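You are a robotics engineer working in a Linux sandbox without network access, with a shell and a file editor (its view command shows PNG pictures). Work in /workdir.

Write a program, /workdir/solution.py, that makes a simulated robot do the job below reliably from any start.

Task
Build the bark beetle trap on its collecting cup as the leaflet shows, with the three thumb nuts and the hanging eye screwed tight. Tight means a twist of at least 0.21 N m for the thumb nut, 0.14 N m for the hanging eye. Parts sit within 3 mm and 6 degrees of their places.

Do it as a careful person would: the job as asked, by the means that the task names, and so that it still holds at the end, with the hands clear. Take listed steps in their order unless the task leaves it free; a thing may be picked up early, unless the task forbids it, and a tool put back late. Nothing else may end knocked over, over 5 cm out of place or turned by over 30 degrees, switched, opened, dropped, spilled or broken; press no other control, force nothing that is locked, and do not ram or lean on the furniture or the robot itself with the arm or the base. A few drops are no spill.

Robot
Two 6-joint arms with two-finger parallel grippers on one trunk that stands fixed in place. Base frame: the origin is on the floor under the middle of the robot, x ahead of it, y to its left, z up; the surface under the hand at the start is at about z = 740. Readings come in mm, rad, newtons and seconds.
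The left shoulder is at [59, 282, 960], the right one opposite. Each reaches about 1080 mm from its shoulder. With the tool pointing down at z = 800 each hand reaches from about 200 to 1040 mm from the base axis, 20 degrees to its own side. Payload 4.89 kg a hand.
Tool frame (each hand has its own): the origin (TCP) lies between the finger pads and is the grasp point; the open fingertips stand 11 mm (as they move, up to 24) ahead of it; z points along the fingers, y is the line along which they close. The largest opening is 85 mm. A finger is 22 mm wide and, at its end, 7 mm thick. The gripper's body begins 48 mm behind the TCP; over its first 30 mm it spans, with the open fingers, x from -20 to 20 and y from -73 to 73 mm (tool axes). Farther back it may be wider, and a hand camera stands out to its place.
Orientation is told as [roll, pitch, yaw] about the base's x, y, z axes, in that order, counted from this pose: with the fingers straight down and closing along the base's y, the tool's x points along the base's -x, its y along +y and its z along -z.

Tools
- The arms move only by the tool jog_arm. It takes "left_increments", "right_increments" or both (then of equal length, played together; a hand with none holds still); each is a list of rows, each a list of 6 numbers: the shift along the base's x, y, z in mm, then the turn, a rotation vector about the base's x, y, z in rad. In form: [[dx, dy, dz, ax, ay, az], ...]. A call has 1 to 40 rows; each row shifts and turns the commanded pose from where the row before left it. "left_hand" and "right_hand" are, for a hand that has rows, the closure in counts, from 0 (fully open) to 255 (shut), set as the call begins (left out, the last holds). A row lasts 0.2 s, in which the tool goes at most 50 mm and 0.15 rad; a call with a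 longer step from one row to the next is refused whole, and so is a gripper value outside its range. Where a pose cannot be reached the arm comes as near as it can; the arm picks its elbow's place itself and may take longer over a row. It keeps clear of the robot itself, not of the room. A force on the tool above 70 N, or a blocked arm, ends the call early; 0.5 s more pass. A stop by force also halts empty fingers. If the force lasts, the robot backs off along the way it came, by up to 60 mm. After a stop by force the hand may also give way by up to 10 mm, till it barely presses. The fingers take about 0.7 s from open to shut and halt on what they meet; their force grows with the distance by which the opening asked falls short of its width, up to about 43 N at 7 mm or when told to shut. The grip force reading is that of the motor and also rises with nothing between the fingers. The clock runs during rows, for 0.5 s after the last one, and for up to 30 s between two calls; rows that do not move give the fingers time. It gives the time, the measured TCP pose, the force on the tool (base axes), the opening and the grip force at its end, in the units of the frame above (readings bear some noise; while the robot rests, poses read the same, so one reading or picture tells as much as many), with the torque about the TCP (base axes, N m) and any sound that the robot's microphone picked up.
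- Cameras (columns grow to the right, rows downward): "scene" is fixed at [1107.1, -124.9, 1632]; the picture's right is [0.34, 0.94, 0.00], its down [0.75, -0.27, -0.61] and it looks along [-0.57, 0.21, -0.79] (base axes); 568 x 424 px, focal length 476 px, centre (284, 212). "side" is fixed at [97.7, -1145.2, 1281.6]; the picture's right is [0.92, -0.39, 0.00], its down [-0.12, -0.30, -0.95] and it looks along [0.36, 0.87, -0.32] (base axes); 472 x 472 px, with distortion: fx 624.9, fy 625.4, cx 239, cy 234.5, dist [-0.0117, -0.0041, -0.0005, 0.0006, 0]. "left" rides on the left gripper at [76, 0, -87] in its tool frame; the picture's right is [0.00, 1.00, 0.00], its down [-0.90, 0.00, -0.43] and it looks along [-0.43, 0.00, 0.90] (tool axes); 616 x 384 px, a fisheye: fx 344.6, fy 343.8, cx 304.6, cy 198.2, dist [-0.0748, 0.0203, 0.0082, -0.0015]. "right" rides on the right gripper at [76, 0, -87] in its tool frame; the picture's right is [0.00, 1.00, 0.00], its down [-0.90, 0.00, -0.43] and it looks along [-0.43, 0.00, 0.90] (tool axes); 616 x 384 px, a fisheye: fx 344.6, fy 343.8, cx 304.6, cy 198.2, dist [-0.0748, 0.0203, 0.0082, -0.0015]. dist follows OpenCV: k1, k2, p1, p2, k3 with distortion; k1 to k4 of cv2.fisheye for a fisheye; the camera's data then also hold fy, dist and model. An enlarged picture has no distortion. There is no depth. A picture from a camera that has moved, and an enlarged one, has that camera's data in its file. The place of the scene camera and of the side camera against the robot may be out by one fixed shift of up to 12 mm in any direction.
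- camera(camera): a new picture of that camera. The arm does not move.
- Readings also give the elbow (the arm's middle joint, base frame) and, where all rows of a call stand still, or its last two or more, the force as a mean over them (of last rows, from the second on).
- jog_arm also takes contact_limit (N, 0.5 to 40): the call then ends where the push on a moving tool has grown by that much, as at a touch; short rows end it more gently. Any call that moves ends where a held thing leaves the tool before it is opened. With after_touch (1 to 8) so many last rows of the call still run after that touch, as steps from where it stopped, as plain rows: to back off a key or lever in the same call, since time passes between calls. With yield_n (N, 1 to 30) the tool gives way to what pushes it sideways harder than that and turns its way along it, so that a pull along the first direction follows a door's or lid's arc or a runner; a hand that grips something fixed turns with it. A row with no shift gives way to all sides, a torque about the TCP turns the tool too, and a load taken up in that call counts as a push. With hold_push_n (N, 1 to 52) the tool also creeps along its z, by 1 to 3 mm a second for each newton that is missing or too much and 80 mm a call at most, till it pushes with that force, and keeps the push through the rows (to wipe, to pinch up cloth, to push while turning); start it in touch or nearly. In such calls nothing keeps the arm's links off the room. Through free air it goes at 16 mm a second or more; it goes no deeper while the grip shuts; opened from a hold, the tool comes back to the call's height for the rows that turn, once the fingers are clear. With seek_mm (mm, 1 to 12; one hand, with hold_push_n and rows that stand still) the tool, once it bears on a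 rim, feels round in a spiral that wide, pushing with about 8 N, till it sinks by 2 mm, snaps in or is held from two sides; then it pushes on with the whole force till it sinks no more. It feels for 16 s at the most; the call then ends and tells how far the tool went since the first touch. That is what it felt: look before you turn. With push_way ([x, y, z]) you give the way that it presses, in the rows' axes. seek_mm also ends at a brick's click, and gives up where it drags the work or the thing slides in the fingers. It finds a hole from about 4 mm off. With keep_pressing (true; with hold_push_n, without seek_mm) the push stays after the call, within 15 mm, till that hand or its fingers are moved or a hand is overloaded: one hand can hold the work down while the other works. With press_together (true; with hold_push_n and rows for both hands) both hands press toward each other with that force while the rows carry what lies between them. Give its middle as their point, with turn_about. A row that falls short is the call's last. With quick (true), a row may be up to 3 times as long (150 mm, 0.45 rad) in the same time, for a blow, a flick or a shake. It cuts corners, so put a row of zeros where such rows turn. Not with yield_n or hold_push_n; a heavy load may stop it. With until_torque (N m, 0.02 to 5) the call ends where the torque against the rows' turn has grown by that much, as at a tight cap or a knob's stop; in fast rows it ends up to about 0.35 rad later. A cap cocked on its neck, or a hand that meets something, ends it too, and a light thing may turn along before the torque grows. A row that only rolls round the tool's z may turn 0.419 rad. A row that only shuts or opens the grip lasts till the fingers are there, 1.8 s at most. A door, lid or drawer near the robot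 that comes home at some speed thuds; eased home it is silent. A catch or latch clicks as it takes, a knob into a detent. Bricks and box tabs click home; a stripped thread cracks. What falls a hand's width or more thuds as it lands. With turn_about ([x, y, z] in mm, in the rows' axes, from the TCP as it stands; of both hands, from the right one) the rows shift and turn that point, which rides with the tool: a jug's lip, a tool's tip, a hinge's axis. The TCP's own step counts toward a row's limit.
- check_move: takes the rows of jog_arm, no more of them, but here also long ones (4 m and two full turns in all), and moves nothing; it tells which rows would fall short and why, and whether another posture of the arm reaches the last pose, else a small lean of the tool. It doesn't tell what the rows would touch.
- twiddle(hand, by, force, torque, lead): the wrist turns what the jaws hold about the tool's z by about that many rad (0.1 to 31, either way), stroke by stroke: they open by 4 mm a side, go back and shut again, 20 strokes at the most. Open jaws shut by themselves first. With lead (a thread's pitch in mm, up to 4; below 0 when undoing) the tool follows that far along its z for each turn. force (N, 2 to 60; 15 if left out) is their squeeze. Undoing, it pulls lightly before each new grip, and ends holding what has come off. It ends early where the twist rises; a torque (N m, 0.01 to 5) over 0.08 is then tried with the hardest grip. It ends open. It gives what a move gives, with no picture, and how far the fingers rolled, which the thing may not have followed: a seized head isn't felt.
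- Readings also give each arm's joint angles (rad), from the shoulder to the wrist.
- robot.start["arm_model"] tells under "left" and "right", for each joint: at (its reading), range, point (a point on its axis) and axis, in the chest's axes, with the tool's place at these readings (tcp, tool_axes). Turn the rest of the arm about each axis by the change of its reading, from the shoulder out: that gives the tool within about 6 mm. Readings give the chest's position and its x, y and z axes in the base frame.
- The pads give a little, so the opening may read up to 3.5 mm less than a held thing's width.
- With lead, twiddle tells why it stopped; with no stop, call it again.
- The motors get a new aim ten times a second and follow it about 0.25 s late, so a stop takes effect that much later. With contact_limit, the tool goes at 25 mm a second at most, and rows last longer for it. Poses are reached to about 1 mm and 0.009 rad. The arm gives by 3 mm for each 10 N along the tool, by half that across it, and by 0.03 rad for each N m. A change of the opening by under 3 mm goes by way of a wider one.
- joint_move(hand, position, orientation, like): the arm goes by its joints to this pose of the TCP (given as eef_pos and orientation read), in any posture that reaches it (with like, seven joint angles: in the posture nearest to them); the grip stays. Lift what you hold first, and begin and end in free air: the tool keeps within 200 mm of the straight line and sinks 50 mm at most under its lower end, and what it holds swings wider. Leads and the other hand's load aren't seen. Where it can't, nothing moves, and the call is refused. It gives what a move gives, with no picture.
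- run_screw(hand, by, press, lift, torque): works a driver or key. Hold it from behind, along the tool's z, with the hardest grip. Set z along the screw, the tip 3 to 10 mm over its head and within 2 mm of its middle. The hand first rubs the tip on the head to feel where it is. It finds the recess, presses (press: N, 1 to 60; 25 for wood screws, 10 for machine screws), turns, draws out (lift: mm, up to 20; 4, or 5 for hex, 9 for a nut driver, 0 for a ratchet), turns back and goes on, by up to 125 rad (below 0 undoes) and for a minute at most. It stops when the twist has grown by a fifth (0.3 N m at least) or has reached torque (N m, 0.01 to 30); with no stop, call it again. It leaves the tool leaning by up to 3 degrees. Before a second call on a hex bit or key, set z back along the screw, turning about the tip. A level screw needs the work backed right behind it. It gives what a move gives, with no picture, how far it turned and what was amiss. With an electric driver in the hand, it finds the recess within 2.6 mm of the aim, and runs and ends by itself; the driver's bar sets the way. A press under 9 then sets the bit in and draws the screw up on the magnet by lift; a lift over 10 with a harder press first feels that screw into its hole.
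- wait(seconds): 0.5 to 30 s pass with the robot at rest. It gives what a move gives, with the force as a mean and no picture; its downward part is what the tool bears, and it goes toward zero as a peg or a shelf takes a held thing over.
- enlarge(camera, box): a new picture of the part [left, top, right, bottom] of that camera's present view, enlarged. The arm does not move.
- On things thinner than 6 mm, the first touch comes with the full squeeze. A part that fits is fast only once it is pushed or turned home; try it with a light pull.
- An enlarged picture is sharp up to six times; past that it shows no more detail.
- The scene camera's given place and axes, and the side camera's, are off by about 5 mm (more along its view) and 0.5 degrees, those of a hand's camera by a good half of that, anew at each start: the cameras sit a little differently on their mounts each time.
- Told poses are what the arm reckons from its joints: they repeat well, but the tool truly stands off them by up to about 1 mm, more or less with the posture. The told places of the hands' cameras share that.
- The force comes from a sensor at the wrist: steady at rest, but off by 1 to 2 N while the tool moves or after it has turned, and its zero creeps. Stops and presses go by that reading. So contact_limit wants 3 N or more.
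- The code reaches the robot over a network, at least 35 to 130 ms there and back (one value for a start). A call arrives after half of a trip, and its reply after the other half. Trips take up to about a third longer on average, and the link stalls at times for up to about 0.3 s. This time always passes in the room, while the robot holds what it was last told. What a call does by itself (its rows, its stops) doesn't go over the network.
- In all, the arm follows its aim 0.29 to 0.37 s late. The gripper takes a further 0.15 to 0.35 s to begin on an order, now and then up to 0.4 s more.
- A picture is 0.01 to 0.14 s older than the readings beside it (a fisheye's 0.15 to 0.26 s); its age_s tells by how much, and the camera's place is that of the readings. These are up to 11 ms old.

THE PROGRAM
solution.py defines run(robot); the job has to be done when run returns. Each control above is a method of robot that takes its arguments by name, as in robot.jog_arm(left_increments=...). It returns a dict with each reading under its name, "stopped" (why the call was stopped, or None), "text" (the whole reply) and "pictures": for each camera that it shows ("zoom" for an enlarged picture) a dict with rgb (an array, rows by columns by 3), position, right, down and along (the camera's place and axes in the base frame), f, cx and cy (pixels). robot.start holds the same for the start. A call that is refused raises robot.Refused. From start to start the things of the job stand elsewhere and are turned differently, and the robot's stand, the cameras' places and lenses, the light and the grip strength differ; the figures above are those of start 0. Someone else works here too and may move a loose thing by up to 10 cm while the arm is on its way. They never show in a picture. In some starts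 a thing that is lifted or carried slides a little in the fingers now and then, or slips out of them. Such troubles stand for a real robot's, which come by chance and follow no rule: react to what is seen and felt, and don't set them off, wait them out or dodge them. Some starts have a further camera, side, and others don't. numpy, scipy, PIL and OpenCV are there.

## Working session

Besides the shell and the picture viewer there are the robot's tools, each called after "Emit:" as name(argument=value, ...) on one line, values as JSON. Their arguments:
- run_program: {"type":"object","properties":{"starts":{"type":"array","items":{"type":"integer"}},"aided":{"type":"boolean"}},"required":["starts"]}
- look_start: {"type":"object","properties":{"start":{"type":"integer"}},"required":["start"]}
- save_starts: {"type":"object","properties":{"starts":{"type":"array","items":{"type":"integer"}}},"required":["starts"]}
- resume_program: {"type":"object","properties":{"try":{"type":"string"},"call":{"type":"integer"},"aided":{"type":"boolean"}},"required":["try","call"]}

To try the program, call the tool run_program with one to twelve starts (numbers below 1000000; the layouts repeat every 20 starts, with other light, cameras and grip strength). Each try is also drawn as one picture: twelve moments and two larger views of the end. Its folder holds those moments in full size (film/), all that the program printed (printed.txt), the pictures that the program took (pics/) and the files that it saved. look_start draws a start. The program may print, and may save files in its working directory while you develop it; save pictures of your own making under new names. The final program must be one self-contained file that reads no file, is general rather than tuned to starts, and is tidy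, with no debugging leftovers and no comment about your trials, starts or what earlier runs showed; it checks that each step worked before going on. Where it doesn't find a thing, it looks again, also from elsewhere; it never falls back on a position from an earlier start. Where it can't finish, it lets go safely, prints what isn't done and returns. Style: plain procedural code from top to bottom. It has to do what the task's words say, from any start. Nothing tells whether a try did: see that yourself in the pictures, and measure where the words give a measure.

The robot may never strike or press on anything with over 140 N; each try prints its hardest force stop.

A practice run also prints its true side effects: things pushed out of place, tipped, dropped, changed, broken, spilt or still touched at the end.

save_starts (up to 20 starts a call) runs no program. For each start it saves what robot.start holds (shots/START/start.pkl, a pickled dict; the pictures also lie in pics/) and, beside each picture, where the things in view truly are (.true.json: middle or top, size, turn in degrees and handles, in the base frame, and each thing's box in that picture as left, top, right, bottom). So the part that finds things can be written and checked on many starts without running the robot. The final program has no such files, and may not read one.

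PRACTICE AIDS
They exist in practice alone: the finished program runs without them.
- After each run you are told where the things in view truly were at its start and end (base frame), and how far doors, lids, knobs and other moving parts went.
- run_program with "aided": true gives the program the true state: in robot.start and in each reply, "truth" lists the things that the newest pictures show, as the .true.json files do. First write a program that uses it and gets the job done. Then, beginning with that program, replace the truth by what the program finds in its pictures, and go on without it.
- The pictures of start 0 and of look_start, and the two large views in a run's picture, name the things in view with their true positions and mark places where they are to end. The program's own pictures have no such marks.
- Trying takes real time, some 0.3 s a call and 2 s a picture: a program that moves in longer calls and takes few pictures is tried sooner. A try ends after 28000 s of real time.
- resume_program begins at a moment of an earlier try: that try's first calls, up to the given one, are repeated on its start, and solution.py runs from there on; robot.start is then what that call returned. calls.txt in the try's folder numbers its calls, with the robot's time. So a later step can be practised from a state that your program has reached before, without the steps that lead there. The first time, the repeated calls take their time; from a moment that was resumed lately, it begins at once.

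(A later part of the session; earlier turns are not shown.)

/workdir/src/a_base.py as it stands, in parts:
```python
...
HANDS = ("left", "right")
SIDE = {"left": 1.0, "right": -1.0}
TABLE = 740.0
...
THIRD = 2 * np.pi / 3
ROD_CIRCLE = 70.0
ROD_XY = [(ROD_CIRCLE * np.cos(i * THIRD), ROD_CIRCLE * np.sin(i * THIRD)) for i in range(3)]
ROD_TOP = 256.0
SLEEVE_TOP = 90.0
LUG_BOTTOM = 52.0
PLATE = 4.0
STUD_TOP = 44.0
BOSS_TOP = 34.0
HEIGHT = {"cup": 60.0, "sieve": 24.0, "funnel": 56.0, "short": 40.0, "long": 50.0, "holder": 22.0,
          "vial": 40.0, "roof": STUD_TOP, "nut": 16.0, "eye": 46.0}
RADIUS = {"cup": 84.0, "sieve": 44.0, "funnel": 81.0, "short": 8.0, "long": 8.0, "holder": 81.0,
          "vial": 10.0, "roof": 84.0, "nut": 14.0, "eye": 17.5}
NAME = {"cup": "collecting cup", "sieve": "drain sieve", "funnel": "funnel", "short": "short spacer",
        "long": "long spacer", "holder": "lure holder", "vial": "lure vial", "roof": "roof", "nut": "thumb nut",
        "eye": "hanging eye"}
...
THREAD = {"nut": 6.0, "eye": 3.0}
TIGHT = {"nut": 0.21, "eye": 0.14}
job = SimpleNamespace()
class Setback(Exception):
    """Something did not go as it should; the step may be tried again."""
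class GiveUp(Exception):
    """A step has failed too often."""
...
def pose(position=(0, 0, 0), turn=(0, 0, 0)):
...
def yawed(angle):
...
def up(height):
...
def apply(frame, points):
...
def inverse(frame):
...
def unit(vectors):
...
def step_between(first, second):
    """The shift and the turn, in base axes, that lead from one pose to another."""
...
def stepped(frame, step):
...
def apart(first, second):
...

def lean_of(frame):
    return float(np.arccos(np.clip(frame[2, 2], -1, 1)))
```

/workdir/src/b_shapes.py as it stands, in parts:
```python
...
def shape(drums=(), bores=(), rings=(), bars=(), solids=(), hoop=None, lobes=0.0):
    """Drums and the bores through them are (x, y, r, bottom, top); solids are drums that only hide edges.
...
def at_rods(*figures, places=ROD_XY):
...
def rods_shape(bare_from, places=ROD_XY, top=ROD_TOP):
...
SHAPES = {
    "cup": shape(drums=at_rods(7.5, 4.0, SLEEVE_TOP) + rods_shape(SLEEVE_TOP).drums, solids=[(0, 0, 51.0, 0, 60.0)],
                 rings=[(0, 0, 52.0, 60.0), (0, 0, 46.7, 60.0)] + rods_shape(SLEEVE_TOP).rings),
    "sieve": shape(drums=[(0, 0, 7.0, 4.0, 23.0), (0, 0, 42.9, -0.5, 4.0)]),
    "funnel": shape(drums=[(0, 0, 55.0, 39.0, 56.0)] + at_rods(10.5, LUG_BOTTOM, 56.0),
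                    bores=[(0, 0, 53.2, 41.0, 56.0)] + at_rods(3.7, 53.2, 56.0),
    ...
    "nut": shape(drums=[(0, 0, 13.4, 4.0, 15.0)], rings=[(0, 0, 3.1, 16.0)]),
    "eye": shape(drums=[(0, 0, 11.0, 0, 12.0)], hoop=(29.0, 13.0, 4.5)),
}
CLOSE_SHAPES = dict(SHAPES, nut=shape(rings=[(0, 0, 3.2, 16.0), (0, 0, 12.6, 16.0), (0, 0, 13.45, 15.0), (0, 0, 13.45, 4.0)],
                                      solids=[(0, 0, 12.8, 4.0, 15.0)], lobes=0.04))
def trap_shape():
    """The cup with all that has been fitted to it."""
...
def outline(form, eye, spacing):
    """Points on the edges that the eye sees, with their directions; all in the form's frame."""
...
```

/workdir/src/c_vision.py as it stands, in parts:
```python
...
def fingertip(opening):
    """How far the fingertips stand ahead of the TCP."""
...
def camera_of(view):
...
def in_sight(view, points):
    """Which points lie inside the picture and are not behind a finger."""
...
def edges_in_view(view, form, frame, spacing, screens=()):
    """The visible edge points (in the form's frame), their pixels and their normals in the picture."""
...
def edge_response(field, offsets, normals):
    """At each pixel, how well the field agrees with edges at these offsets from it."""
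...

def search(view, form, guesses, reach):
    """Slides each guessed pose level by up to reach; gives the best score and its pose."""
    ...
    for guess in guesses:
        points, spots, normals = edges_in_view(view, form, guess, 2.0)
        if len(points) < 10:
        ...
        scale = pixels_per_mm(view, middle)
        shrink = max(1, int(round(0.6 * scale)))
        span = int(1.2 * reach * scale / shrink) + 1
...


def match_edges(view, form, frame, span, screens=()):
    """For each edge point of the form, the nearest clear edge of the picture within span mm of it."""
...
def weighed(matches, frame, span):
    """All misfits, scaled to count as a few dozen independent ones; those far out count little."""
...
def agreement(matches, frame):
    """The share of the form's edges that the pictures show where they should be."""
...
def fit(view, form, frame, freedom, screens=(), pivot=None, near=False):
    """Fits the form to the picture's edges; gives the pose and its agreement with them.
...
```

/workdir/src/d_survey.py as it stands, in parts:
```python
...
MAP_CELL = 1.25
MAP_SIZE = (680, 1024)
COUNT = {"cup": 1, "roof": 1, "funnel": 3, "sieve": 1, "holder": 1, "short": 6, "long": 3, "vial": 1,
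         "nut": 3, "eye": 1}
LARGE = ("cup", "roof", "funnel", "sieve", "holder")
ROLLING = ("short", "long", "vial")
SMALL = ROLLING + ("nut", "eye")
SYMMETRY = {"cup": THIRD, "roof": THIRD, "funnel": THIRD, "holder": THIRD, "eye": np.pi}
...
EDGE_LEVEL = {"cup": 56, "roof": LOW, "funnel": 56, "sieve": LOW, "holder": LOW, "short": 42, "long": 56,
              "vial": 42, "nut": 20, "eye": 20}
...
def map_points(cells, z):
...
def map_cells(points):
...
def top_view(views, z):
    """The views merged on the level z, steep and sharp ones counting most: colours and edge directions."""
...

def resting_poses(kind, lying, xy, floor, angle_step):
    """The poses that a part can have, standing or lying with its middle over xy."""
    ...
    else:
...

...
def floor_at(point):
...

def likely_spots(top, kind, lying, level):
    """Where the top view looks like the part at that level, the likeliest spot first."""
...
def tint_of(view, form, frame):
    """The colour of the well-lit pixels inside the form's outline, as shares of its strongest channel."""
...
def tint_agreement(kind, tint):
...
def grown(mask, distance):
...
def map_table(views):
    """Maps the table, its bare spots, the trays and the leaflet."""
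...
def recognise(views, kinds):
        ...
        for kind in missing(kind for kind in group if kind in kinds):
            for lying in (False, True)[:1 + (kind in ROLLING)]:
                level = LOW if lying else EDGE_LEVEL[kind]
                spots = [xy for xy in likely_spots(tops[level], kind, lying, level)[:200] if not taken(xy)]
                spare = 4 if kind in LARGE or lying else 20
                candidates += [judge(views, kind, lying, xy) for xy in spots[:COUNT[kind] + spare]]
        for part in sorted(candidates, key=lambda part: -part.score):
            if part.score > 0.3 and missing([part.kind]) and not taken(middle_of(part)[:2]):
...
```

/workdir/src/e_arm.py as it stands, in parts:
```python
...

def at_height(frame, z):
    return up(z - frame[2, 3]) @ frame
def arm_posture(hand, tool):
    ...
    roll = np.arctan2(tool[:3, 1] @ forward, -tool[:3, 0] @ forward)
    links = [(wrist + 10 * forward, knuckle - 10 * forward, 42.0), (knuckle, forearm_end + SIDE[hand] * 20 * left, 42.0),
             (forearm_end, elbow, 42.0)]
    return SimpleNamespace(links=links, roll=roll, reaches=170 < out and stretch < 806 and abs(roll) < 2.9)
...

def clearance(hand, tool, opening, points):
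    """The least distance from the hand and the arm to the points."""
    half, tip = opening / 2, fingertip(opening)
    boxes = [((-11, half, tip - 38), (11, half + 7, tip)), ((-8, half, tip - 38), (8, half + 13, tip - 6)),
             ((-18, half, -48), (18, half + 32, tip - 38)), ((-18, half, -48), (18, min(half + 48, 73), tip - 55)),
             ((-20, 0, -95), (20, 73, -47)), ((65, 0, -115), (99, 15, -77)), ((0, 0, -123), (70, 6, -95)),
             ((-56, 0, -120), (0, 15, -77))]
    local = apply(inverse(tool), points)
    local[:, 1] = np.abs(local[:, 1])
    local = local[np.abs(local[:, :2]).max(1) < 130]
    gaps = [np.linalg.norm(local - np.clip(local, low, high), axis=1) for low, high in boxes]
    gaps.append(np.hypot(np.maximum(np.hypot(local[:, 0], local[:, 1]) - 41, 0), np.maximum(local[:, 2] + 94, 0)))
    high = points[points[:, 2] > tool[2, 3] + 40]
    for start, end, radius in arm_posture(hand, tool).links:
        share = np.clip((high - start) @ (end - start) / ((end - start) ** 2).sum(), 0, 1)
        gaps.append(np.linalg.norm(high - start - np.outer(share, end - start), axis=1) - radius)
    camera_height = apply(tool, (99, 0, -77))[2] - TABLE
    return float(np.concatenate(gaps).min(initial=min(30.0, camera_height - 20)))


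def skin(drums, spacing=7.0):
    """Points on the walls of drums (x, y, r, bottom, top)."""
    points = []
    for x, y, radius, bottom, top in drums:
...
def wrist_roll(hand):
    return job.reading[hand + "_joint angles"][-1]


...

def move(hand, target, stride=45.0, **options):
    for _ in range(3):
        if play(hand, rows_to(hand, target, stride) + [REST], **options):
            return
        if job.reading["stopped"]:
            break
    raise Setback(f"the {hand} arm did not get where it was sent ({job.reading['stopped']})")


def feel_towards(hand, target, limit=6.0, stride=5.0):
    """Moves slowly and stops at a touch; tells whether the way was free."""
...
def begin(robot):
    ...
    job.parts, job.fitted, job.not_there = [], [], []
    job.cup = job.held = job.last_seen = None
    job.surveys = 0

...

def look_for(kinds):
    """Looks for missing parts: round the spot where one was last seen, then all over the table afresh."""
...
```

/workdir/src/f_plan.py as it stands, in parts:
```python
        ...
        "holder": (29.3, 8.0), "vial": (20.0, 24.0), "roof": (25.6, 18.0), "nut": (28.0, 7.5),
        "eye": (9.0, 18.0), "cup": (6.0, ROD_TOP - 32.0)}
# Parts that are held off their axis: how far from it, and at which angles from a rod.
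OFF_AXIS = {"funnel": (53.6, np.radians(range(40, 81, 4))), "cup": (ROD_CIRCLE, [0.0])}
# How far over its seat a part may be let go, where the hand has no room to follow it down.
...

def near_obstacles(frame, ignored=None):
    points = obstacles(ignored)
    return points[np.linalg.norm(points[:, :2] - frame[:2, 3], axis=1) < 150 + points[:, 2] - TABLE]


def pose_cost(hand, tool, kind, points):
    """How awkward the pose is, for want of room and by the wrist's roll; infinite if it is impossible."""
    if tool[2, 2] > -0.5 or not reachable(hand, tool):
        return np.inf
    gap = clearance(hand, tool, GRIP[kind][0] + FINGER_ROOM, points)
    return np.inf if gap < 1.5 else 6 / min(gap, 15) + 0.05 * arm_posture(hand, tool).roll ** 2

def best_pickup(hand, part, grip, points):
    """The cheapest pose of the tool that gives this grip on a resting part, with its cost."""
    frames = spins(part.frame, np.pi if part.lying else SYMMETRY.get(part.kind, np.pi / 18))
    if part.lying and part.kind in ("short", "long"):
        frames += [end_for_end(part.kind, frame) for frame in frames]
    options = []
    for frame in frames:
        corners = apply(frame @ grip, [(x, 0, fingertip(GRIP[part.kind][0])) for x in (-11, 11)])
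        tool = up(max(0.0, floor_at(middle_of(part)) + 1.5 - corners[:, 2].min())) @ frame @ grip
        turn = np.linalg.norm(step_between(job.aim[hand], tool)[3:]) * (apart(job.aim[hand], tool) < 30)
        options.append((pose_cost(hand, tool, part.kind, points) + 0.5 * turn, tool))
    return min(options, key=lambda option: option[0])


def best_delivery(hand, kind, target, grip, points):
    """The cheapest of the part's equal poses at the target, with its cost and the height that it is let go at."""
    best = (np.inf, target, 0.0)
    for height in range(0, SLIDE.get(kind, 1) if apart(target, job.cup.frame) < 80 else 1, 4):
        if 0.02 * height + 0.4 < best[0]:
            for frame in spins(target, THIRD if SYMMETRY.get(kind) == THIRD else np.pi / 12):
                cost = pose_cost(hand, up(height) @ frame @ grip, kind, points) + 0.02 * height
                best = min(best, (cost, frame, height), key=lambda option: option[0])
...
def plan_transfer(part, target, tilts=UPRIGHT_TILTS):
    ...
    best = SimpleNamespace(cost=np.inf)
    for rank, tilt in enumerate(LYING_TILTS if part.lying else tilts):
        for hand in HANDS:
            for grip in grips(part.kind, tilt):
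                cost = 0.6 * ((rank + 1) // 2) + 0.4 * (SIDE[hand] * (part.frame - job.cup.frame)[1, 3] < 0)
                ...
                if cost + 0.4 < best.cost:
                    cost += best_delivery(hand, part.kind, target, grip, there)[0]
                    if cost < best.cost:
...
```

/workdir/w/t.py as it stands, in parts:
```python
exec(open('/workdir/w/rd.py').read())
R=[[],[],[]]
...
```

```bash
cd /workdir; rm -rf src_old; cp -r src src_old; cat > /tmp/p.py <<'E'
import sys; sys.path.insert(0,'/workdir/w')
from ed import sub, redef
sub('src/a_base.py',('''def lean_of(frame):
    return float(np.arccos(np.clip(frame[2, 2], -1, 1)))
''','''def lean_of(frame):
    return float(np.arccos(np.clip(frame[2, 2], -1, 1)))


def levelled(frame):
    return pose(frame[:3, 3], (0, 0, np.arctan2(frame[1, 0], frame[0, 0])))


def at_height(frame, z):
    return up(z - frame[2, 3]) @ frame


def spins(frame, step, span=2 * np.pi):
    return [frame @ yawed(angle) for angle in np.arange(0, span - 0.01, step)]


def stands(part):
    return lean_of(part.frame) < 0.1


def lies(part):
    return lean_of(part.frame) > 1.2


def middle_of(part):
    return apply(part.frame, (0, 0, HEIGHT[part.kind] / 2))
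'''))
sub('src/b_shapes.py',('hoop=(29.0, 13.0, 4.5)','hoop=(29.0, 13.5, 4.0)'))
sub('src/c_vision.py',('def search(view, form, guesses, reach):','def search(view, form, guesses, reach, grain=0.6):'),
 ('edges_in_view(view, form, guess, 2.0)','edges_in_view(view, form, guess, max(2.0, 2 * grain))'),
 ('int(round(0.6 * scale))','int(round(grain * scale))'))
f='src/d_survey.py'
redef(f,'middle_of','')
sub(f,('LOW = 7\n','''# The leans of a part that has fallen: on its side, or resting on a peg or a rim.
LEANS = {**dict.fromkeys(LARGE, [0.02]), **dict.fromkeys(SMALL, [np.pi / 2]),
         "funnel": [0.15, 0.3, 0.46, 0.62, 0.78], "eye": [1.78]}
LOW = 7
'''))
redef(f,'resting_poses','''
def resting_poses(kind, fallen, xy, floor, angle_step):
    """The poses that a part can have, standing or fallen, with its middle over xy."""
    if not fallen:
        return spins(pose((*xy, floor)), angle_step, SYMMETRY.get(kind, angle_step))
    poses = []
    for lean in LEANS[kind]:
        rest = pose(turn=(0, lean, 0)) @ yawed(np.pi / 2 * (kind == "eye")) @ up(-HEIGHT[kind] / 2)
        lowest = min(apply(rest, (0, 0, z))[2] - radius * np.sin(lean)
                     for x, _, radius, *ends in SHAPES[kind].solids for z in ends if x == 0)
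        headings = spins(pose((*xy, floor - lowest)), angle_step / np.sin(lean), np.pi * (1 if kind in ROLLING else 2))
        poses += [heading @ rest for heading in headings]
    return poses
''')
redef(f,'likely_spots','''
def rough_pose(view, kind, fallen, xy, reach):
    """The resting pose within reach of xy that suits the picture best."""
    if kind in LARGE and fallen:
        frame = search(view, SHAPES[kind], resting_poses(kind, True, xy, floor_at(xy), 0.14), reach + 20, 2.0)[1]
        return search(view, SHAPES[kind], spins(frame, 0.05, THIRD), 6, 2.0)[1]
    guesses = resting_poses(kind, fallen, xy, floor_at(xy), 0.035 if kind in LARGE else 0.12)
    return search(view, SHAPES[kind], guesses, reach)[1]


def likely_spots(top, kind, fallen, level):
    """Where the top view looks like the part at that level, the likeliest spot first."""
    if kind == "eye" or kind == "funnel" and fallen:
        # These have no steady outline in merged views, but their colour lies between wood and tray.
        neutral = sum(cv2.blur(top.warmth * ground, (301, 301)) / (cv2.blur(np.float32(ground), (301, 301)) + 0.01)
                      for ground in (job.wood, job.trays)) / 2
        grey = cv2.morphologyEx(-np.maximum(np.abs(top.warmth - neutral), 0.1), cv2.MORPH_OPEN, np.ones((7, 7)))
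        size = 31 if kind == "eye" else 121
        response = 2 * cv2.GaussianBlur(cv2.morphologyEx(grey, cv2.MORPH_TOPHAT, np.ones((size, size))), (0, 0), size / 6)
        response *= cv2.blur(np.float32(job.wood | job.trays), (2 * size - 7, 2 * size - 7)) > 0.5
    else:
        response = np.zeros(MAP_SIZE, np.float32)
        angle_step = 0.06 if kind == "holder" else np.pi / 14 if fallen else np.pi
        for frame in resting_poses(kind, fallen, (0, 0), 0, angle_step):
            points, directions = outline(SHAPES[kind], apply(inverse(frame), (0, 0, 2000)), 1.0)
            points, directions = apply(frame, points), directions @ frame[:3, :3].T
            keep = (np.abs(points[:, 2] - level) < 10) & (np.abs(directions[:, 2]) < 0.9)
            normals = unit(np.c_[directions[keep, 0], -directions[keep, 1]])
            response = np.maximum(response, edge_response(top.field, points[keep, 1::-1] / MAP_CELL, normals))
    peaks = np.argwhere((response == cv2.dilate(response, np.ones((15, 15)))) & (response > 0.15))
    return map_points(peaks[np.argsort(-response[tuple(peaks.T)])], 0)[:, :2]
''')
redef(f,'judge','''
def times_in_vain(part):
    """How often such a part has been sought at this place in vain."""
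    return sum(other.kind == part.kind and np.linalg.norm(middle_of(other) - middle_of(part)) < 20
               for other in job.not_there)


def judge(views, kind, fallen, xy):
    """Scores a part at a spot by its whole outline and its colour in the best views."""
    middle = np.array([*xy, TABLE + HEIGHT[kind] / 2])
    around = middle + min(RADIUS[kind] + 8, 55) * np.array([(1, 0, 0), (-1, 0, 0), (0, 1, 0), (0, -1, 0)])
    ranked = sorted(((unit(camera_of(view)[:3, 3] - middle)[2] ** 5 * view.lens["f"] ** 1.5, view) for view in views),
                    key=lambda pair: -pair[0])
    reach, grain = (4.0, 0.6) if kind in SMALL else (8.0, 2.0) if fallen else (6.0, 0.6)
    part = SimpleNamespace(kind=kind, frame=pose(middle), score=0.0)
    weights, scores, tints = [], [], []
    for weight, view in ranked[:14]:
        if len(scores) < 3 and max(scores, default=1) > 0.3 and in_sight(view, around).all():
            if not scores:
                part.frame = rough_pose(view, kind, fallen, xy, 16.0 if fallen and kind == "eye" else 10.0)
            score, frame = search(view, SHAPES[kind], [part.frame], reach, grain)
            weights.append(weight)
            scores.append(score)
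            tints.append(tint_of(view, SHAPES[kind], frame))
    if scores:
        doubts = times_in_vain(part) + fallen + int((lies(part) or kind == "eye") and job.rims[map_cells(middle_of(part))])
        tint = np.average(tints, axis=0, weights=weights)
        part.score = np.average(scores, weights=weights) * tint_agreement(kind, tint) * 0.8 ** doubts
    return part
''')
sub(f,('''            for lying in (False, True)[:1 + (kind in ROLLING)]:
                level = LOW if lying else EDGE_LEVEL[kind]
                spots = [xy for xy in likely_spots(tops[level], kind, lying, level)[:200] if not taken(xy)]
                spare = 4 if kind in LARGE or lying else 20
                candidates += [judge(views, kind, lying, xy) for xy in spots[:COUNT[kind] + spare]]
''','''            may_have_fallen = kind in ROLLING or kind in job.last_seen and LEANS[kind][-1] > 0.5
            for fallen in (False, True)[:1 + may_have_fallen]:
                level = LOW if fallen else EDGE_LEVEL[kind]
                spots = [xy for xy in likely_spots(tops[level], kind, fallen, level)[:200] if not taken(xy)]
                spare = 4 if kind in LARGE or fallen and kind not in job.last_seen else 20
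                candidates += [judge(views, kind, fallen, xy) for xy in spots[:COUNT[kind] + spare]]
'''))
f='src/e_arm.py'
redef(f,'at_height','')
sub(f,('''    links = [(wrist + 10 * forward, knuckle - 10 * forward, 42.0), (knuckle, forearm_end + SIDE[hand] * 20 * left, 42.0),
             (forearm_end, elbow, 42.0)]''','''    links = [(wrist + 10 * forward, knuckle - 10 * forward, 44.0), (knuckle, forearm_end + SIDE[hand] * 20 * left, 46.0),
             (forearm_end + 22 * unit(forearm_end - elbow), elbow, 52.0)]'''),
('''    return job.reading[hand + "_joint angles"][-1]
''','''    return -SIDE[hand] * job.reading[hand + "_joint angles"][-1]


def twist_felt(hand):
    """The torque against a tightening roll, less what the sensor drifts as the wrist rolls."""
    return job.reading[hand + "_moment"][2] - np.polyval(job.drift[hand], wrist_roll(hand))


def drift_ahead(hand, angle):
    """How the torque reading will drift in a roll by this angle."""
    drift = np.polyval(job.drift[hand], wrist_roll(hand) + np.linspace(0, angle, 12))
    return drift - drift[0]
'''),
('''    job.cup = job.held = job.last_seen = None
''','''    job.last_seen, job.drift = {}, {}
    job.cup = job.held = None
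'''))
redef(f,'clearance','''
def clearance(hand, tool, opening, points):
    """The least distance from the hand and the arm to the points and, but for the fingertips, to the table."""
    half, tip = opening / 2, fingertip(opening)
    boxes = [((-11, half, tip - 38), (11, half + 7, tip)), ((-8, half, tip - 38), (8, half + 13, tip - 6)),
             ((-18, half, -48), (18, half + 32, tip - 38)), ((-18, half, -48), (18, min(half + 48, 73), tip - 55)),
             ((-20, 0, -95), (20, min(64 + half / 3, 73), -47)), ((65, 0, -115), (99, 15, -77)),
             ((0, 0, -123), (70, 6, -95)), ((-56, 0, -120), (0, 15, -77))]
    links = arm_posture(hand, tool).links
    corners = [(x, y, high[2]) for low, high in boxes[2:] for x in (low[0], high[0]) for y in (-high[1], high[1])]
    arm_bottom = min(min(start[2], end[2]) - radius for start, end, radius in links)
    local = apply(inverse(tool), points)
    local[:, 1] = np.abs(local[:, 1])
    local = local[np.abs(local[:, :2]).max(1) < 130]
    gaps = [np.linalg.norm(local - np.clip(local, low, high), axis=1) for low, high in boxes]
    gaps.append(np.hypot(np.maximum(np.hypot(local[:, 0], local[:, 1]) - 41, 0), np.maximum(local[:, 2] + 94, 0)))
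    tall = points[points[:, 2] > arm_bottom - 15]
    for start, end, radius in links:
        share = np.clip((tall - start) @ (end - start) / ((end - start) ** 2).sum(), 0, 1)
        gaps.append(np.linalg.norm(tall - start - np.outer(share, end - start), axis=1) - radius)
    gaps.append(np.r_[apply(tool, corners)[:, 2], arm_bottom - 20] - TABLE - 12)
    return float(np.concatenate(gaps).min())
''')
redef(f,'move','''
def move(hand, target, stride=45.0, **options):
    support = job.reading[hand + "_ft_force"][2]
    for _ in range(3):
        if play(hand, rows_to(hand, target, stride) + [REST], **options):
            return
        if job.reading["stopped"] or job.reading[hand + "_ft_force"][2] > support + 10:
            break
    raise Setback(f"the {hand} arm did not get where it was sent ({job.reading['stopped'] or 'it fell short'})")
''')
redef(f,'look_for','''
def views_round(spot):
    hand, views = nearer_hand(spot), []
    for ahead, aside in ((10, -40), (90, 40)):
        travel(hand, within_reach(hand, tool_pose((spot[0] + ahead, spot[1] + aside, TRAVEL_Z), 0, 0.2)), opening=85)
        views += look_down(hand)
    return views


def look_for(kinds):
    """Looks for missing parts: round the spot where one was last seen, then all over the table afresh."""
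    for kind in missing(kinds):
        if kind in job.last_seen:
            recognise(views_round(job.last_seen[kind]), [kind])
    if missing(kinds):
        views = survey_views()
        job.parts = [part for part in job.parts if part is job.cup]
        recognise(views, COUNT)
''')
f='src/f_plan.py'
redef(f,'spins','')
sub(f,('''"eye": (9.0, 18.0), "cup": (6.0, ROD_TOP - 32.0)}''','''"eye": (9.0, 18.0), "lying eye": (35.0, 17.0), "lying nut": (28.0, 5.5), "cup": (5.5, 46.0)}'''),
('''OFF_AXIS = {"funnel": (53.6, np.radians(range(40, 81, 4))), "cup": (ROD_CIRCLE, [0.0])}''',
 '''OFF_AXIS = {"funnel": (53.6, np.radians(range(40, 81, 4))), "cup": (52.0, np.radians(range(50, 71, 2)))}'''))
redef(f,'grips','''
def pinch(part):
    return GRIP.get("lying " * lies(part) + part.kind, GRIP[part.kind])


def grips(part, tilt):
    """The distinct poses of the tool in the part's frame, leaning by tilt about the line between the pads."""
    kind, (width, height) = part.kind, pinch(part)
    if kind in OFF_AXIS:
        radius, angles = OFF_AXIS[kind]
        spots = [yawed(angle) @ pose((radius, 0, 0), (0, 0, side * np.pi / 2)) for angle in angles for side in (-1, 1)]
    elif kind in ("holder", "roof"):
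        spots = spins(np.eye(4), THIRD / 8, THIRD)
    else:
        spots = [yawed(np.pi / 2 * (kind == "eye" and lies(part)))]
    height += abs(tilt) * (-6 if kind in ("short", "long") else 5)
    return [spot @ pose((0, 0, height), (0, tilt, 0)) @ DOWN @ up(-fingertip(width)) for spot in spots]
''')
redef(f,'near_obstacles','''
def near_obstacles(frame, ignored=None):
    points = obstacles(ignored)
    if ignored is job.cup:
        points = np.vstack([points, apply(frame, SKINS["cup"][SKINS["cup"][:, 2] > HEIGHT["cup"]])])
    return points[np.linalg.norm(points[:, :2] - frame[:2, 3], axis=1) < 200 + 1.5 * (points[:, 2] - TABLE)]
''')
redef(f,'pose_cost','''
def pose_cost(hand, tool, part, points):
    """How awkward the pose is, for want of room and by the wrist's roll; infinite if it is impossible."""
    if tool[2, 2] > -0.5 or not reachable(hand, tool):
        return np.inf
    gap = clearance(hand, tool, pinch(part)[0] + FINGER_ROOM, points)
    return np.inf if gap < 1.5 else 6 / min(gap, 15) + 0.05 * arm_posture(hand, tool).roll ** 2
''')
redef(f,'best_pickup','''
def best_pickup(hand, part, grip, points):
    """The cheapest pose of the tool that gives this grip on a resting part: its cost, itself and the part's pose."""
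    width = pinch(part)[0]
    frames = [(frame, 0.0) for frame in spins(part.frame, np.pi if lies(part) else SYMMETRY.get(part.kind, np.pi / 18))]
    if part.kind in ("short", "long") and lies(part):
        frames += [(end_for_end(part.kind, frame), 0.0) for frame, _ in frames]
    if part.kind == "eye" and stands(part):
        # A hand that leans sideways tips the eye with it as it shuts.
        frames += [(frame @ pose((0, 0, 29), (lean, 0, 0)) @ up(-29), 3.0) for frame, _ in frames for lean in (-0.2, 0.2)]
    options = []
    for frame, cost in frames:
        tips = apply(frame @ grip, [(x, y * (width / 2 + 13), fingertip(width)) for x in (-11, 11) for y in (-1, 1)])
        lift = max(0.0, floor_at(middle_of(part)) + 1.5 - tips[:, 2].min())
        tool = up(lift) @ frame @ grip
        turn = np.linalg.norm(step_between(job.aim[hand], tool)[3:]) * (apart(job.aim[hand], tool) < 30)
        options.append((cost + pose_cost(hand, tool, part, points) + 0.5 * turn + 0.3 * lift, tool, frame))
    return min(options, key=lambda option: option[0])
''')
sub(f,('def best_delivery(hand, kind, target, grip, points):','def best_delivery(hand, part, target, grip, points):'),
('''    best = (np.inf, target, 0.0)
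''','''    kind, best = part.kind, (np.inf, target, 0.0)
'''),('frame @ grip, kind, points) + 0.02','frame @ grip, part, points) + 0.02'),
('LYING_TILTS if part.lying else','LYING_TILTS if lies(part) else'),('grips(part.kind, tilt)','grips(part, tilt)'),
('best_delivery(hand, part.kind, target','best_delivery(hand, part, target'))
E
python3 /tmp/p.py
cat > src/g_handle.py <<'E'
# ---------------------------------------------------------------- measuring the hands, the trap and the parts

def set_cup(frame):
    job.cup.frame = frame
    for part in job.fitted:
        part.frame = frame @ part.seat


def forget(part):
    job.parts = [other for other in job.parts if other is not part]
    job.last_seen[part.kind] = middle_of(part)


def search_trap(top):
    """Looks round the trap's last place for its topmost funnel or its roof."""
    views, last = views_round(job.last_seen["cup"]), job.cup.frame
    level = PLATE if top.kind == "roof" else HEIGHT[top.kind]
    shifts = likely_spots(top_view(views, top.frame[2, 3] + level), top.kind, False, level) - last[:2, 3]
    guesses = [guess for shift in shifts[np.linalg.norm(shifts, axis=1) < 150][:2]
               for guess in spins(pose((*shift, 0)) @ last @ yawed(-THIRD / 2), 0.03, THIRD)]
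    if guesses:
        set_cup(max((search(view, trap_shape(), guesses, 5.0) for view in views[::2]), key=lambda option: option[0])[1])
        job.parts.append(job.cup)


def find_cup():
    covers = [part for part in job.fitted if part.kind in ("funnel", "roof")]
    if not covers:
        look_for(["cup"])
    elif missing(["cup"]):
        search_trap(covers[-1])
    if missing(["cup"]):
        raise Setback("the cup is nowhere to be seen")
    set_cup(job.cup.frame)


def over_cup(hand):
    return within_reach(hand, tool_pose((*job.cup.frame[:2, 3], TRAVEL_Z)))


def locate(hand, part, reach):
    """Measures a resting part from where the hand is; gives the view and the part's pose."""
    kind = part.kind
    view = look(hand, apply(part.frame, SKINS[kind]), reach + 10 * (not stands(part)))
    enough = max(0.35, (0.65 if kind == "eye" else 0.55) - 0.06 * times_in_vain(part))
    for fallen in (not stands(part), stands(part)):
        freedom = (1.5, 1.5, 2, 0.02, 0.02, 0.03 if kind in LARGE else 0.2 if kind == "nut" else 0.1)
        if fallen and kind not in ROLLING:
            freedom = (3, 3, 4, 0.08, 0.08, 0.08)
        frame = rough_pose(view, kind, fallen, middle_of(part)[:2], reach)
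        frame, agreeing = fit(view, (SHAPES if fallen else CLOSE_SHAPES)[kind], frame, freedom)
        if agreeing > enough and (kind in LARGE or tint_agreement(kind, tint_of(view, SHAPES[kind], frame)) > 0.1):
            if fallen and kind == "vial":
                cap = shape(drums=[(0, 0, 10.0, 29.0, 39.0)])
                frame = min(frame, end_for_end(kind, frame), key=lambda option: tint_of(view, cap, option)[1])
            return view, frame
    forget(part)
    job.not_there.append(part)
    raise Setback(f"the {NAME[kind]} is not where it was")


def calibrate(hand):
    """Rolls the wrist over the cup, to find how the camera sits on the hand and how the torque sensor drifts."""
    find_cup()
    above = over_cup(hand)
    rolls, torques, matches = np.linspace(-2.85, 2.85, 9), [], []
    for index, roll in enumerate(rolls):
        travel(hand, above @ yawed(roll - arm_posture(hand, above).roll), opening=85)
        torques.append(job.reading[hand + "_moment"][2])
        if index % 3 == 1:
            view, frame = locate(hand, job.cup, 10)
            matches.append(match_edges(view, SHAPES["cup"], frame, 0.5))
    told = job.mount[hand]

    def errors(values, span):
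        job.mount[hand] = stepped(told, values[:6] * (4, 4, 4, 0.01, 0.01, 1e-4))
        job.cup.frame = stepped(at_height(frame, TABLE), values[6:] * (9, 9, 0.1, 0.02, 0.02, 0.1))
        return np.r_[2 * weighed(matches, job.cup.frame, span), values]

    values = np.zeros(12)
    for span in (8.0, 2.0, 0.5):
        values = least_squares(errors, values, args=(span,), method="lm").x
    errors(values, span)
    if min(agreement([match], job.cup.frame) for match in matches) < 0.3:
        job.mount[hand] = told
        raise Setback("the pictures of the cup do not agree")
    job.drift[hand] = np.polyfit(rolls, torques, 3)


def holds(part):
    width = pinch(part)[0]
    return max(1.0, width - 5.0) < job.reading[part.hand + "_opening"] < width + 4.0


def measure_hold(part):
    """Measures how the part sits in the fingers; tells whether it was seen there."""
    tool = tool_now(part.hand)
    view = look(part.hand, apply(tool @ part.hold, SKINS[part.kind]), 14)
    spin = {"funnel": 0.08, "nut": 0.2, "holder": 0.05}.get(part.kind, 0.03)
    freedoms, margin = ((1, 0.5, 2, 0.02, 0.03, spin), (3, 0.5, 4, 0.04, 0.12, 2 * spin)), 0.06
    if part.kind == "eye":
        # The fingers hide most of the eye, and keep it square.
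        freedoms, margin = ((1, 0.2, 1, 0.005, 0.01, 0.01), (3, 0.2, 4, 0.005, 0.1, 0.01)), 0.12
    pivot = tool @ up(fingertip(view.opening) - 6)
    (frame, agreeing), slid = (fit(view, CLOSE_SHAPES[part.kind], tool @ part.hold, freedom, pivot=pivot)
                               for freedom in freedoms)
    if slid[1] > agreeing + margin:
        frame, agreeing = slid
    if agreeing > 0.35:
        part.hold = inverse(tool) @ frame
    return agreeing > 0.35 and holds(part)


def measure_trap(hand, seat=np.eye(4)):
    """Measures the trap, and finely the rod ends or the stud over the seat; tells whether it was seen at its place."""
    screens = [(SHAPES[job.held.kind], tool_now(hand) @ job.held.hold)] if job.held else []
    view = look(hand, apply(job.cup.frame, SKINS["cup"]), 10)
    upright = at_height(levelled(job.cup.frame), TABLE - 0.7)
    (frame, agreeing), pushed = (fit(view, trap_shape(), upright, (shift, shift, 0.3, 0.002, 0.002, turn), screens)
                                 for shift, turn in ((2, 0.02), (8, 0.12)))
    if pushed[1] > agreeing + 0.02:
        frame, agreeing = pushed
    if agreeing < 0.33:
        return False
    on_stud, on_one_rod = seat[2, 3] > ROD_TOP, np.hypot(*seat[:2, 3]) > 1
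    places = [seat[:2, 3]] if on_stud or on_one_rod else ROD_XY
    top = seat[2, 3] - THREAD["eye"] + STUD_TOP - BOSS_TOP if on_stud else ROD_TOP
    if len(places) == 1:
        view = look(hand, apply(frame, at_rods(top - 10, places=places)), 20)
    screens += [(SHAPES[part.kind], frame @ part.seat) for part in job.fitted[-7:]]
    set_cup(fit(view, rods_shape(top - 60, places, top), frame, (0.5, 0.5, 0.1, 1e-4, 1e-4, 0.003), screens, near=True)[0])
    return True


def find_trap(hand):
    """Measures the trap from above, and looks for it if it is not at its place."""
    for _ in range(2):
        find_cup()
        travel(hand, over_cup(hand), opening=85)
        if measure_trap(hand):
            return
        forget(job.cup)
    raise Setback("the trap is not where it was")


def seated_part(hand, kind, seat):
    """Looks whether such a part rests in the seat, and gives it if so."""
    frame = job.cup.frame @ seat
    view = look(hand, apply(frame, SKINS[kind]), 10)
    if kind == "eye":
        frame = search(view, SHAPES[kind], spins(frame, 0.1, np.pi), 6.0)[1]
    freedom = (1.5, 1.5, 3, 0.02, 0.02, 0.2) if kind in THREAD else (1, 1, 2, 0.02, 0.02, 0.01)
    seen, agreeing = fit(view, CLOSE_SHAPES[kind], frame, freedom, [(rods_shape(SLEEVE_TOP), job.cup.frame)])
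    # Deep in the cup, the sieve's height shows only roughly.
    at_its_height = -4.5 - THREAD.get(kind, 0.0) < (seen - frame)[2, 3] < (10.0 if kind == "sieve" else 4.5)
    if agreeing > 0.5 and at_its_height and lean_of(seen) < 0.1:
        return SimpleNamespace(kind=kind, hand=hand, seat=seat, frame=seen)
    return None


# ---------------------------------------------------------------- picking and placing

# Where a part is aimed, along and across the camera's view, one try after the other.
AIMS = ((0, 0), (0, 0), (1.3, 0), (-1.3, 0), (0, 1.3), (0, -1.3), (2.6, 0), (-2.6, 0))


def aim_for(hand, tool):
    """The commanded pose that should bring the readings to this pose."""
    return stepped(tool, np.clip(step_between(tool_now(hand), job.aim[hand]), -1.5, 1.5) * (1, 1, 1, 0, 0, 0))


def drawn_back(tool, distance):
    """The tool's pose, drawn up by the distance in the plane of its pads."""
    return pose(distance * unit((0, 0, 1) - tool[2, 1] * tool[:3, 1])) @ tool


def grasp(plan):
    """Looks at the part from close by, lowers the fingers round it and shuts them."""
    hand, part = plan.hand, plan.part
    (width, height), lay = pinch(part), lies(part)
    lead = SKINS[part.kind][:, 2].max() - height + 8 + 14 * (lay and part.kind == "nut")
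    points = near_obstacles(part.frame, part)
    tool = best_pickup(hand, part, plan.grip, points)[1]
    hover = max(TABLE + 110, tool[2, 3] + max(45, 1.2 * lead))
    travel(hand, at_height(drawn_back(tool, 45), hover), opening=85)
    part.frame = locate(hand, part, 14)[1]
    cost, tool, frame = best_pickup(hand, part, plan.grip, near_obstacles(part.frame, part))
    if cost == np.inf or lies(part) != lay:
        raise Setback(f"the {NAME[part.kind]} needs another grip")
    go = travel if np.linalg.norm(step_between(job.aim[hand], tool)[3:]) > 0.25 else move
    go(hand, at_height(drawn_back(tool, lead), hover), opening=width + FINGER_ROOM)
    move(hand, aim_for(hand, drawn_back(tool, lead)))
    if not feel_towards(hand, aim_for(hand, tool), 5.0, 4.0):
        touched = tool_now(hand)
        move(hand, drawn_back(touched, 1.5))
        if touched[2, 3] > tool[2, 3] + 2:
            if part.kind in SMALL:
                tips = [(0, side * (width / 2 + 9), fingertip(width)) for side in (-1, 1)]
                job.fixtures = np.vstack([job.fixtures, apply(touched, tips)])
            raise Setback(f"the hand met something beside the {NAME[part.kind]}")
    part.hand, part.hold = hand, inverse(tool_now(hand)) @ frame
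    part.hold[1, 3] = inverse(plan.grip)[1, 3]
    set_fingers(hand, 0)
    if not holds(part):
        set_fingers(hand, width + FINGER_ROOM)
        raise Setback(f"the fingers did not shut on the {NAME[part.kind]}")
    forget(part)
    job.held = part


def release():
    part, job.held = job.held, None
    job.last_seen[part.kind] = (tool_now(part.hand) @ part.hold)[:3, 3]
    set_fingers(part.hand, pinch(part)[0] + FINGER_ROOM)
    rise(part.hand)


def delivery_of_held(target):
    return best_delivery(job.held.hand, job.held, target, inverse(job.held.hold), near_obstacles(target))


def set_down(place):
    """Stands the held part on a free place."""
    part, hand = job.held, job.held.hand
    place = delivery_of_held(place)[1]
    spot = np.zeros(MAP_SIZE, bool)
    spot[map_cells(place[:3, 3])] = True
    job.bare &= ~grown(spot, 20)
    travel(hand, up(60) @ place @ inverse(part.hold))
    measure_hold(part)
    if feel_towards(hand, up(6) @ place @ inverse(part.hold), 4.0):
        feel_towards(hand, up(-4) @ place @ inverse(part.hold), 3.0, 1.5)
    still_held = holds(part)
    release()
    if still_held:
        part.frame = place
        job.parts.append(part)


def shift_aside(part, onward):
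    """Stands a part on a bare spot from which an upright hand can take it on to the onward pose."""
    for place in free_places(part.kind, onward):
        plan = plan_transfer(part, place)
        if plan.cost < np.inf and plan_transfer(SimpleNamespace(kind=part.kind, frame=place), onward, [0.0]).cost < 5:
            grasp(plan)
            return set_down(place)
    forget(part)
    job.not_there.append(part)
    raise Setback(f"neither hand can take the {NAME[part.kind]} from where it is")


def bring_cup_near():
    """Slides the cup by its wall to where the hands can work on it, if it stands too far away."""
    place, in_the_way = handy_cup_place()
    if apart(place, job.cup.frame) < 5:
        return
    for part in in_the_way:
        shift_aside(part, place @ up(ROD_TOP + 20))
    plan = plan_transfer(job.cup, place, [0.0])
    if plan.cost == np.inf:
        return
    grasp(plan)
    job.parts.append(job.cup)
    start = job.aim[plan.hand]
    for shift in ((0, 0), (place - job.cup.frame)[:2, 3]):
        feel_towards(plan.hand, pose((*shift, 1.5)) @ start, 15.0)
    set_cup(pose((*(job.aim[plan.hand] - start)[:2, 3], 0)) @ job.cup.frame)
    release()
    find_trap(plan.hand)


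def lead_in(part, seat, mouth):
    """Lines the held part up over its seat and feels it past the mouth; gives its seat as it is turned and aimed."""
    hand, kind = part.hand, part.kind
    clear = max(mouth, ROD_TOP) + 4
    back = {"funnel": 50, "nut": 16, "eye": 16, "short": 10, "long": 10}.get(kind, 0)
    holes = at_rods(0.0) if SYMMETRY.get(kind) == THIRD else [(0, 0, 0)]

    def tool_for(aim, z):
        return job.cup.frame @ at_height(aim, z) @ inverse(part.hold)

    for along, across in AIMS:
        ahead = unit(tool_for(seat, clear)[:3, 0] * (1, 1, 0))
        viewpoint = within_reach(hand, pose(-back * ahead) @ tool_for(seat, clear + 10))
        (move if apart(job.aim[hand], viewpoint) < back + 5 else travel)(hand, viewpoint)
        if not measure_hold(part):
            raise Setback(f"the {NAME[kind]} is not in the fingers as it was")
        if kind != "roof" and not measure_trap(hand, seat):
            raise Setback("the trap is not where it was")
        aim = pose(job.cup.frame[:3, :3].T @ (along * ahead + across * np.cross((0, 0, 1), ahead))) @ seat
        move(hand, aim_for(hand, tool_for(aim, clear + 6 * (mouth < ROD_TOP))), 25)
        if mouth >= ROD_TOP or feel_towards(hand, aim_for(hand, tool_for(aim, mouth + 4)), 5.0):
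            feel_towards(hand, aim_for(hand, tool_for(aim, mouth - (13 if kind in THREAD else 9))), 4.0, 2.0)
        if len(holes) > 1:
            measure_hold(part)
        depth = mouth - apply(inverse(job.cup.frame) @ tool_now(hand) @ part.hold, holes)[:, 2].max()
        if depth > (2.5 if kind == "eye" else 4.0):
            return aim
        print(f"The {NAME[kind]} did not go on; lining it up again.")
        move(hand, at_height(job.aim[hand], viewpoint[2, 3]), 15)
    raise Setback(f"the {NAME[kind]} does not go on")


def put(seat):
    """Brings the held part to its seat and gives it; a nut or the eye is only started on its thread."""
    part, hand, kind = job.held, job.held.hand, job.held.kind
    cost, frame, height = delivery_of_held(job.cup.frame @ seat)
    if cost == np.inf:
        raise Setback(f"the {NAME[kind]} cannot be brought to its seat with this grip")
    seat = inverse(job.cup.frame) @ frame
    mouths = {"sieve": HEIGHT["cup"], "vial": seat[2, 3] + 18, "funnel": ROD_TOP - LUG_BOTTOM, "eye": seat[2, 3] + 7}
    aim = lead_in(part, seat, mouths.get(kind, ROD_TOP))
    if kind in THREAD:
        angle = min(1.5, 2.85 - wrist_roll(hand))
        rows = rows_to(hand, job.aim[hand] @ part.hold @ yawed(-angle) @ inverse(part.hold), 5.0)
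        play(hand, rows, until_torque=0.12 + drift_ahead(hand, angle).max())
    else:
        feel_towards(hand, aim_for(hand, job.cup.frame @ up(height + 1.5) @ aim @ inverse(part.hold)), 5.0)
    release()
    part = seated_part(hand, kind, seat)
    if not part:
        raise Setback(f"the {NAME[kind]} is not seen in its seat")
    return part


def fetch(kind, seat):
    """Fetches a part of this kind and puts it in the seat, unless one is there already; gives the part."""
    if missing([kind]):
        hand = nearer_hand((job.cup.frame @ seat)[:3, 3])
        find_trap(hand)
        part = seated_part(hand, kind, seat)
        if part:
            return part
    if kind == "sieve":
        look_for(COUNT)
        bring_cup_near()
    if kind == "roof":
        for part in job.parts:
            if part.kind in THREAD and apart(part.frame, job.cup.frame) < 125:
                shift_aside(part, job.cup.frame @ up(ROD_TOP + 20))
    for _ in range(2):
        look_for([kind])
        target = job.cup.frame @ seat
        parts = sorted((part for part in job.parts if part.kind == kind),
                       key=lambda part: apart(part.frame, job.cup.frame) + 1000 * lies(part))
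        if not parts:
            raise Setback(f"no {NAME[kind]} is to be seen")
        best = SimpleNamespace(cost=np.inf)
        for part in parts:
            if best.cost > 4 and not (kind in THREAD and lies(part)):
                plan = plan_transfer(part, target, [0.0] if kind in THREAD else UPRIGHT_TILTS)
                best = min(best, plan, key=lambda option: option.cost)
        if best.cost < np.inf:
            if kind == "roof":
                find_trap(best.hand)  # Once in the hand, the roof hides the trap.
            grasp(best)
            return put(seat)
        shift_aside(parts[0], target)
    raise Setback(f"no {NAME[kind]} can be brought to its seat")


E
cat > src/h_screw.py <<'E'
# ---------------------------------------------------------------- screwing

# The turn after which the fingers fit the part again, and the opening with which they pass round it.
PERIOD = {"nut": np.pi / 6, "eye": np.pi}
PASSING = {"nut": 42.0, "eye": 52.0}
# How far the hand bears down as it turns. On the eye this keeps the trap from spinning on the table.
BEARING = {"nut": 0.7, "eye": 1.8}
FAST_ROLL = 0.41


def roll(hand, angle, step, opening=None, sink=0.0, **options):
    """Sets the fingers, sinks and rolls the wrist; tells whether it got to the end."""
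    count = int(abs(angle) / step) + 1
    rows = [REST] * (opening is not None) + [[0, 0, -sink, 0, 0, 0]] * (sink > 0)
    return play(hand, rows + [[0, 0, 0, *(job.aim[hand][:3, 2] * angle / count).tolist()]] * count, opening, **options)


def centre_on(part):
    """Measures the nut or the eye between the open fingers and centres the upright hand on it."""
    hand = part.hand
    part.frame[:3, :3] = levelled(job.aim[hand] @ DOWN)[:3, :3]
    view = look(hand, apply(part.frame, SKINS[part.kind]), 14)
    for shift in (1.5, 6.0):
        frame, agreeing = fit(view, CLOSE_SHAPES[part.kind], part.frame, (shift, shift, 2, 0.01, 0.01, 0.2))
        if agreeing > 0.5:
            part.frame[:3, 3] = frame[:3, 3]
            if not feel_towards(hand, aim_for(hand, part.frame @ grips(part, 0.0)[0])):
                raise Setback(f"the fingers met something beside the {NAME[part.kind]}")
            return
    raise Setback(f"the {NAME[part.kind]} is not seen on its thread")


def stroke(part, near_seat):
    """Turns the part as far as the wrist goes; tells whether it has become snug on the way.
    Near the seat it goes in pieces, so that the sensor's drift cannot hide the rising twist."""
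    hand, kind = part.hand, part.kind
    angle, zero = 2.9 - wrist_roll(hand), twist_felt(hand)
    pieces = 1 + near_seat * int(np.ptp(drift_ahead(hand, angle)) / 0.04)
    step = FAST_ROLL if kind == "nut" and not near_seat else 0.22
    for piece in range(pieces):
        grip = (None, 0.0) if piece else (GRIP[kind][0] - 3.5, BEARING[kind])
        limit = (0.1 if near_seat else 0.13) + drift_ahead(hand, angle / pieces).max()
        if not roll(hand, angle / pieces, step, *grip, until_torque=limit) or twist_felt(hand) > zero + 0.1:
            return True
    return False


def tighten(part):
    """Turns in small steps with the hardest grip; tells whether the twist has risen safely over the tight one."""
    hand, kind = part.hand, part.kind
    zero = twist_felt(hand)
    roll(hand, 0.02, 0.1, 0, BEARING[kind] * (1.5 if kind == "eye" else 0.5))
    twists = []
    while len(twists) < 4 or max(twists) > 0.06 and len(twists) < 20:
        roll(hand, 0.045, 0.1)
        twists.append(twist_felt(hand) - zero)
        if sum(twist > 1.1 * TIGHT[kind] for twist in twists) > (1 if twists[-1] > 1.35 * TIGHT[kind] else 4):
            print(f"The {NAME[kind]} is tight at {max(twists):.2f} N m.")
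            return True
    return False


def screw_down(part, seat):
    """Runs a nut or the eye down its thread, stroke by stroke, and tightens it."""
    kind, part.frame = part.kind, levelled(part.frame)
    ways = {hand: best_pickup(hand, part, grips(part, 0.0)[0], job.fixtures) for hand in HANDS}
    hand = part.hand = min(HANDS, key=lambda hand: min(ways[hand][0], 100) + 50 * (hand != part.hand))
    travel(hand, up(HEIGHT[kind] - GRIP[kind][1] + 4) @ ways[hand][1], opening=PASSING[kind])
    snug, heights = False, [np.inf] * 5
    for _ in range(24):
        roll(hand, -PERIOD[kind] * int((wrist_roll(hand) + 2.95) / PERIOD[kind]), FAST_ROLL, PASSING[kind])
        centre_on(part)
        heights.append((part.frame - job.cup.frame @ seat)[2, 3])
        near_seat = heights[-1] < 2.2
        if near_seat and (snug or heights[-1] > heights[-3] - 0.3):
            if tighten(part):
                part.seat = seat
                set_fingers(hand, PASSING[kind])
                return rise(hand)
            snug, heights = False, [np.inf] * 5
        elif heights[-1] > heights[-5] - 0.5:
            break
        else:
            snug = stroke(part, near_seat)
    raise Setback(f"the {NAME[kind]} does not run down its thread")


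# ---------------------------------------------------------------- the whole job

def leaflet_steps():
    """The parts in the leaflet's order, each with its seat in the cup's frame."""
    steps, level = [("sieve", up(7.5))], SLEEVE_TOP
    for kind in ("funnel", "short", "funnel", "short", "funnel", "holder", "long", "roof", "nut"):
        if kind in LARGE:
            steps.append((kind, up(level - LUG_BOTTOM * (kind == "funnel"))))
        else:
            steps += [(kind, pose((x, y, level))) for x, y in ROD_XY]
        if kind == "holder":
            steps.append(("vial", up(level + PLATE)))
        if kind == "nut":
            steps.append(("eye", up(level - PLATE + BOSS_TOP)))
        level += PLATE if kind in LARGE else HEIGHT[kind]
    return steps


def take_stock():
    """Maps the table, sets the hands' cameras right on the cup and finds the parts."""
    views = survey_views()
    map_table(views)
    recognise(views, ["cup"])
    for hand in HANDS:
        persist(calibrate, hand)
    map_table(views)
    recognise(views, COUNT)


def install(kind, seat):
    part = fetch(kind, up(THREAD.get(kind, 0.0)) @ seat)
    if kind in THREAD:
        screw_down(part, seat)
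    job.fitted.append(part)
    print(f"Fitted: {NAME[kind]}.")


def free_hands():
    """Puts down what is still held, lets go of what is gripped and lifts both hands clear."""
    part = job.held
    if part and holds(part) and part is not job.cup:
        places = [part.frame] * stands(part) + free_places(part.kind, job.cup.frame)
        set_down(next((place for place in places if delivery_of_held(place)[0] < np.inf), part.frame))
    elif part:
        release()
    for hand in HANDS:
        if job.reading[hand + "_grasp_force"] > 3:
            set_fingers(hand, job.reading[hand + "_opening"] + FINGER_ROOM)
        rise(hand)


def persist(action, *arguments):
    """Does the action; after a setback it frees the hands, looks at the trap afresh and begins again."""
    for attempt in range(8):
        try:
            if attempt:
                free_hands()
            if attempt and action is install:
                find_trap(nearer_hand(job.cup.frame[:3, 3]))
            return action(*arguments)
        except (Setback, job.robot.Refused) as setback:
            print(f"Setback: {setback}.")
    raise GiveUp()


def withdraw():
    free_hands()
    for hand in HANDS:
        park(hand)


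def run(robot):
    begin(robot)
    steps = leaflet_steps()
    try:
        persist(take_stock)
        for kind, seat in steps:
            persist(install, kind, seat)
        print("The trap is built.")
    except GiveUp:
        print("Not done: " + ", ".join(NAME[kind] for kind, _ in steps[len(job.fitted):]) + ".")
    try:
        persist(withdraw)
    except GiveUp:
        print("The hands could not be drawn back.")
E
grep -n "lying" src/*.py; grep -h "grasp_force" -r runs/022_start40/calls.txt | head -3; head -c 600 runs/022_start40/calls.txt
```

```text
src/f_plan.py:6:        "eye": (9.0, 18.0), "lying eye": (35.0, 17.0), "lying nut": (28.0, 5.5), "cup": (5.5, 46.0)}
src/f_plan.py:17:    return GRIP.get("lying " * lies(part) + part.kind, GRIP[part.kind])
1 1.4 s jog_arm
2 3.4 s jog_arm
3 5.4 s jog_arm
4 5.5 s camera
5 5.7 s enlarge
6 5.8 s camera
7 5.9 s enlarge
8 8.2 s jog_arm
9 10.4 s jog_arm
10 10.5 s camera
11 10.6 s enlarge
12 10.7 s camera
13 10.8 s enlarge
14 12.9 s jog_arm
15 14.9 s jog_arm
16 15.0 s camera
17 15.1 s enlarge
18 15.2 s camera
19 15.4 s enlarge
20 18.0 s jog_arm
21 20.6 s jog_arm
22 20.7 s camera
23 20.9 s enlarge
24 21.0 s camera
25 21.1 s enlarge
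26 23.1 s jog_arm
27 25.2 s jog_arm
28 25.3 s camera
29 25.4 s enlarge
30 25.5 s camera
31 25.6 s enlarge
32 27.9 s jog_arm
33 30.1 s jog_arm
34 30.2 s camera
35 30.3 s enlarg
```

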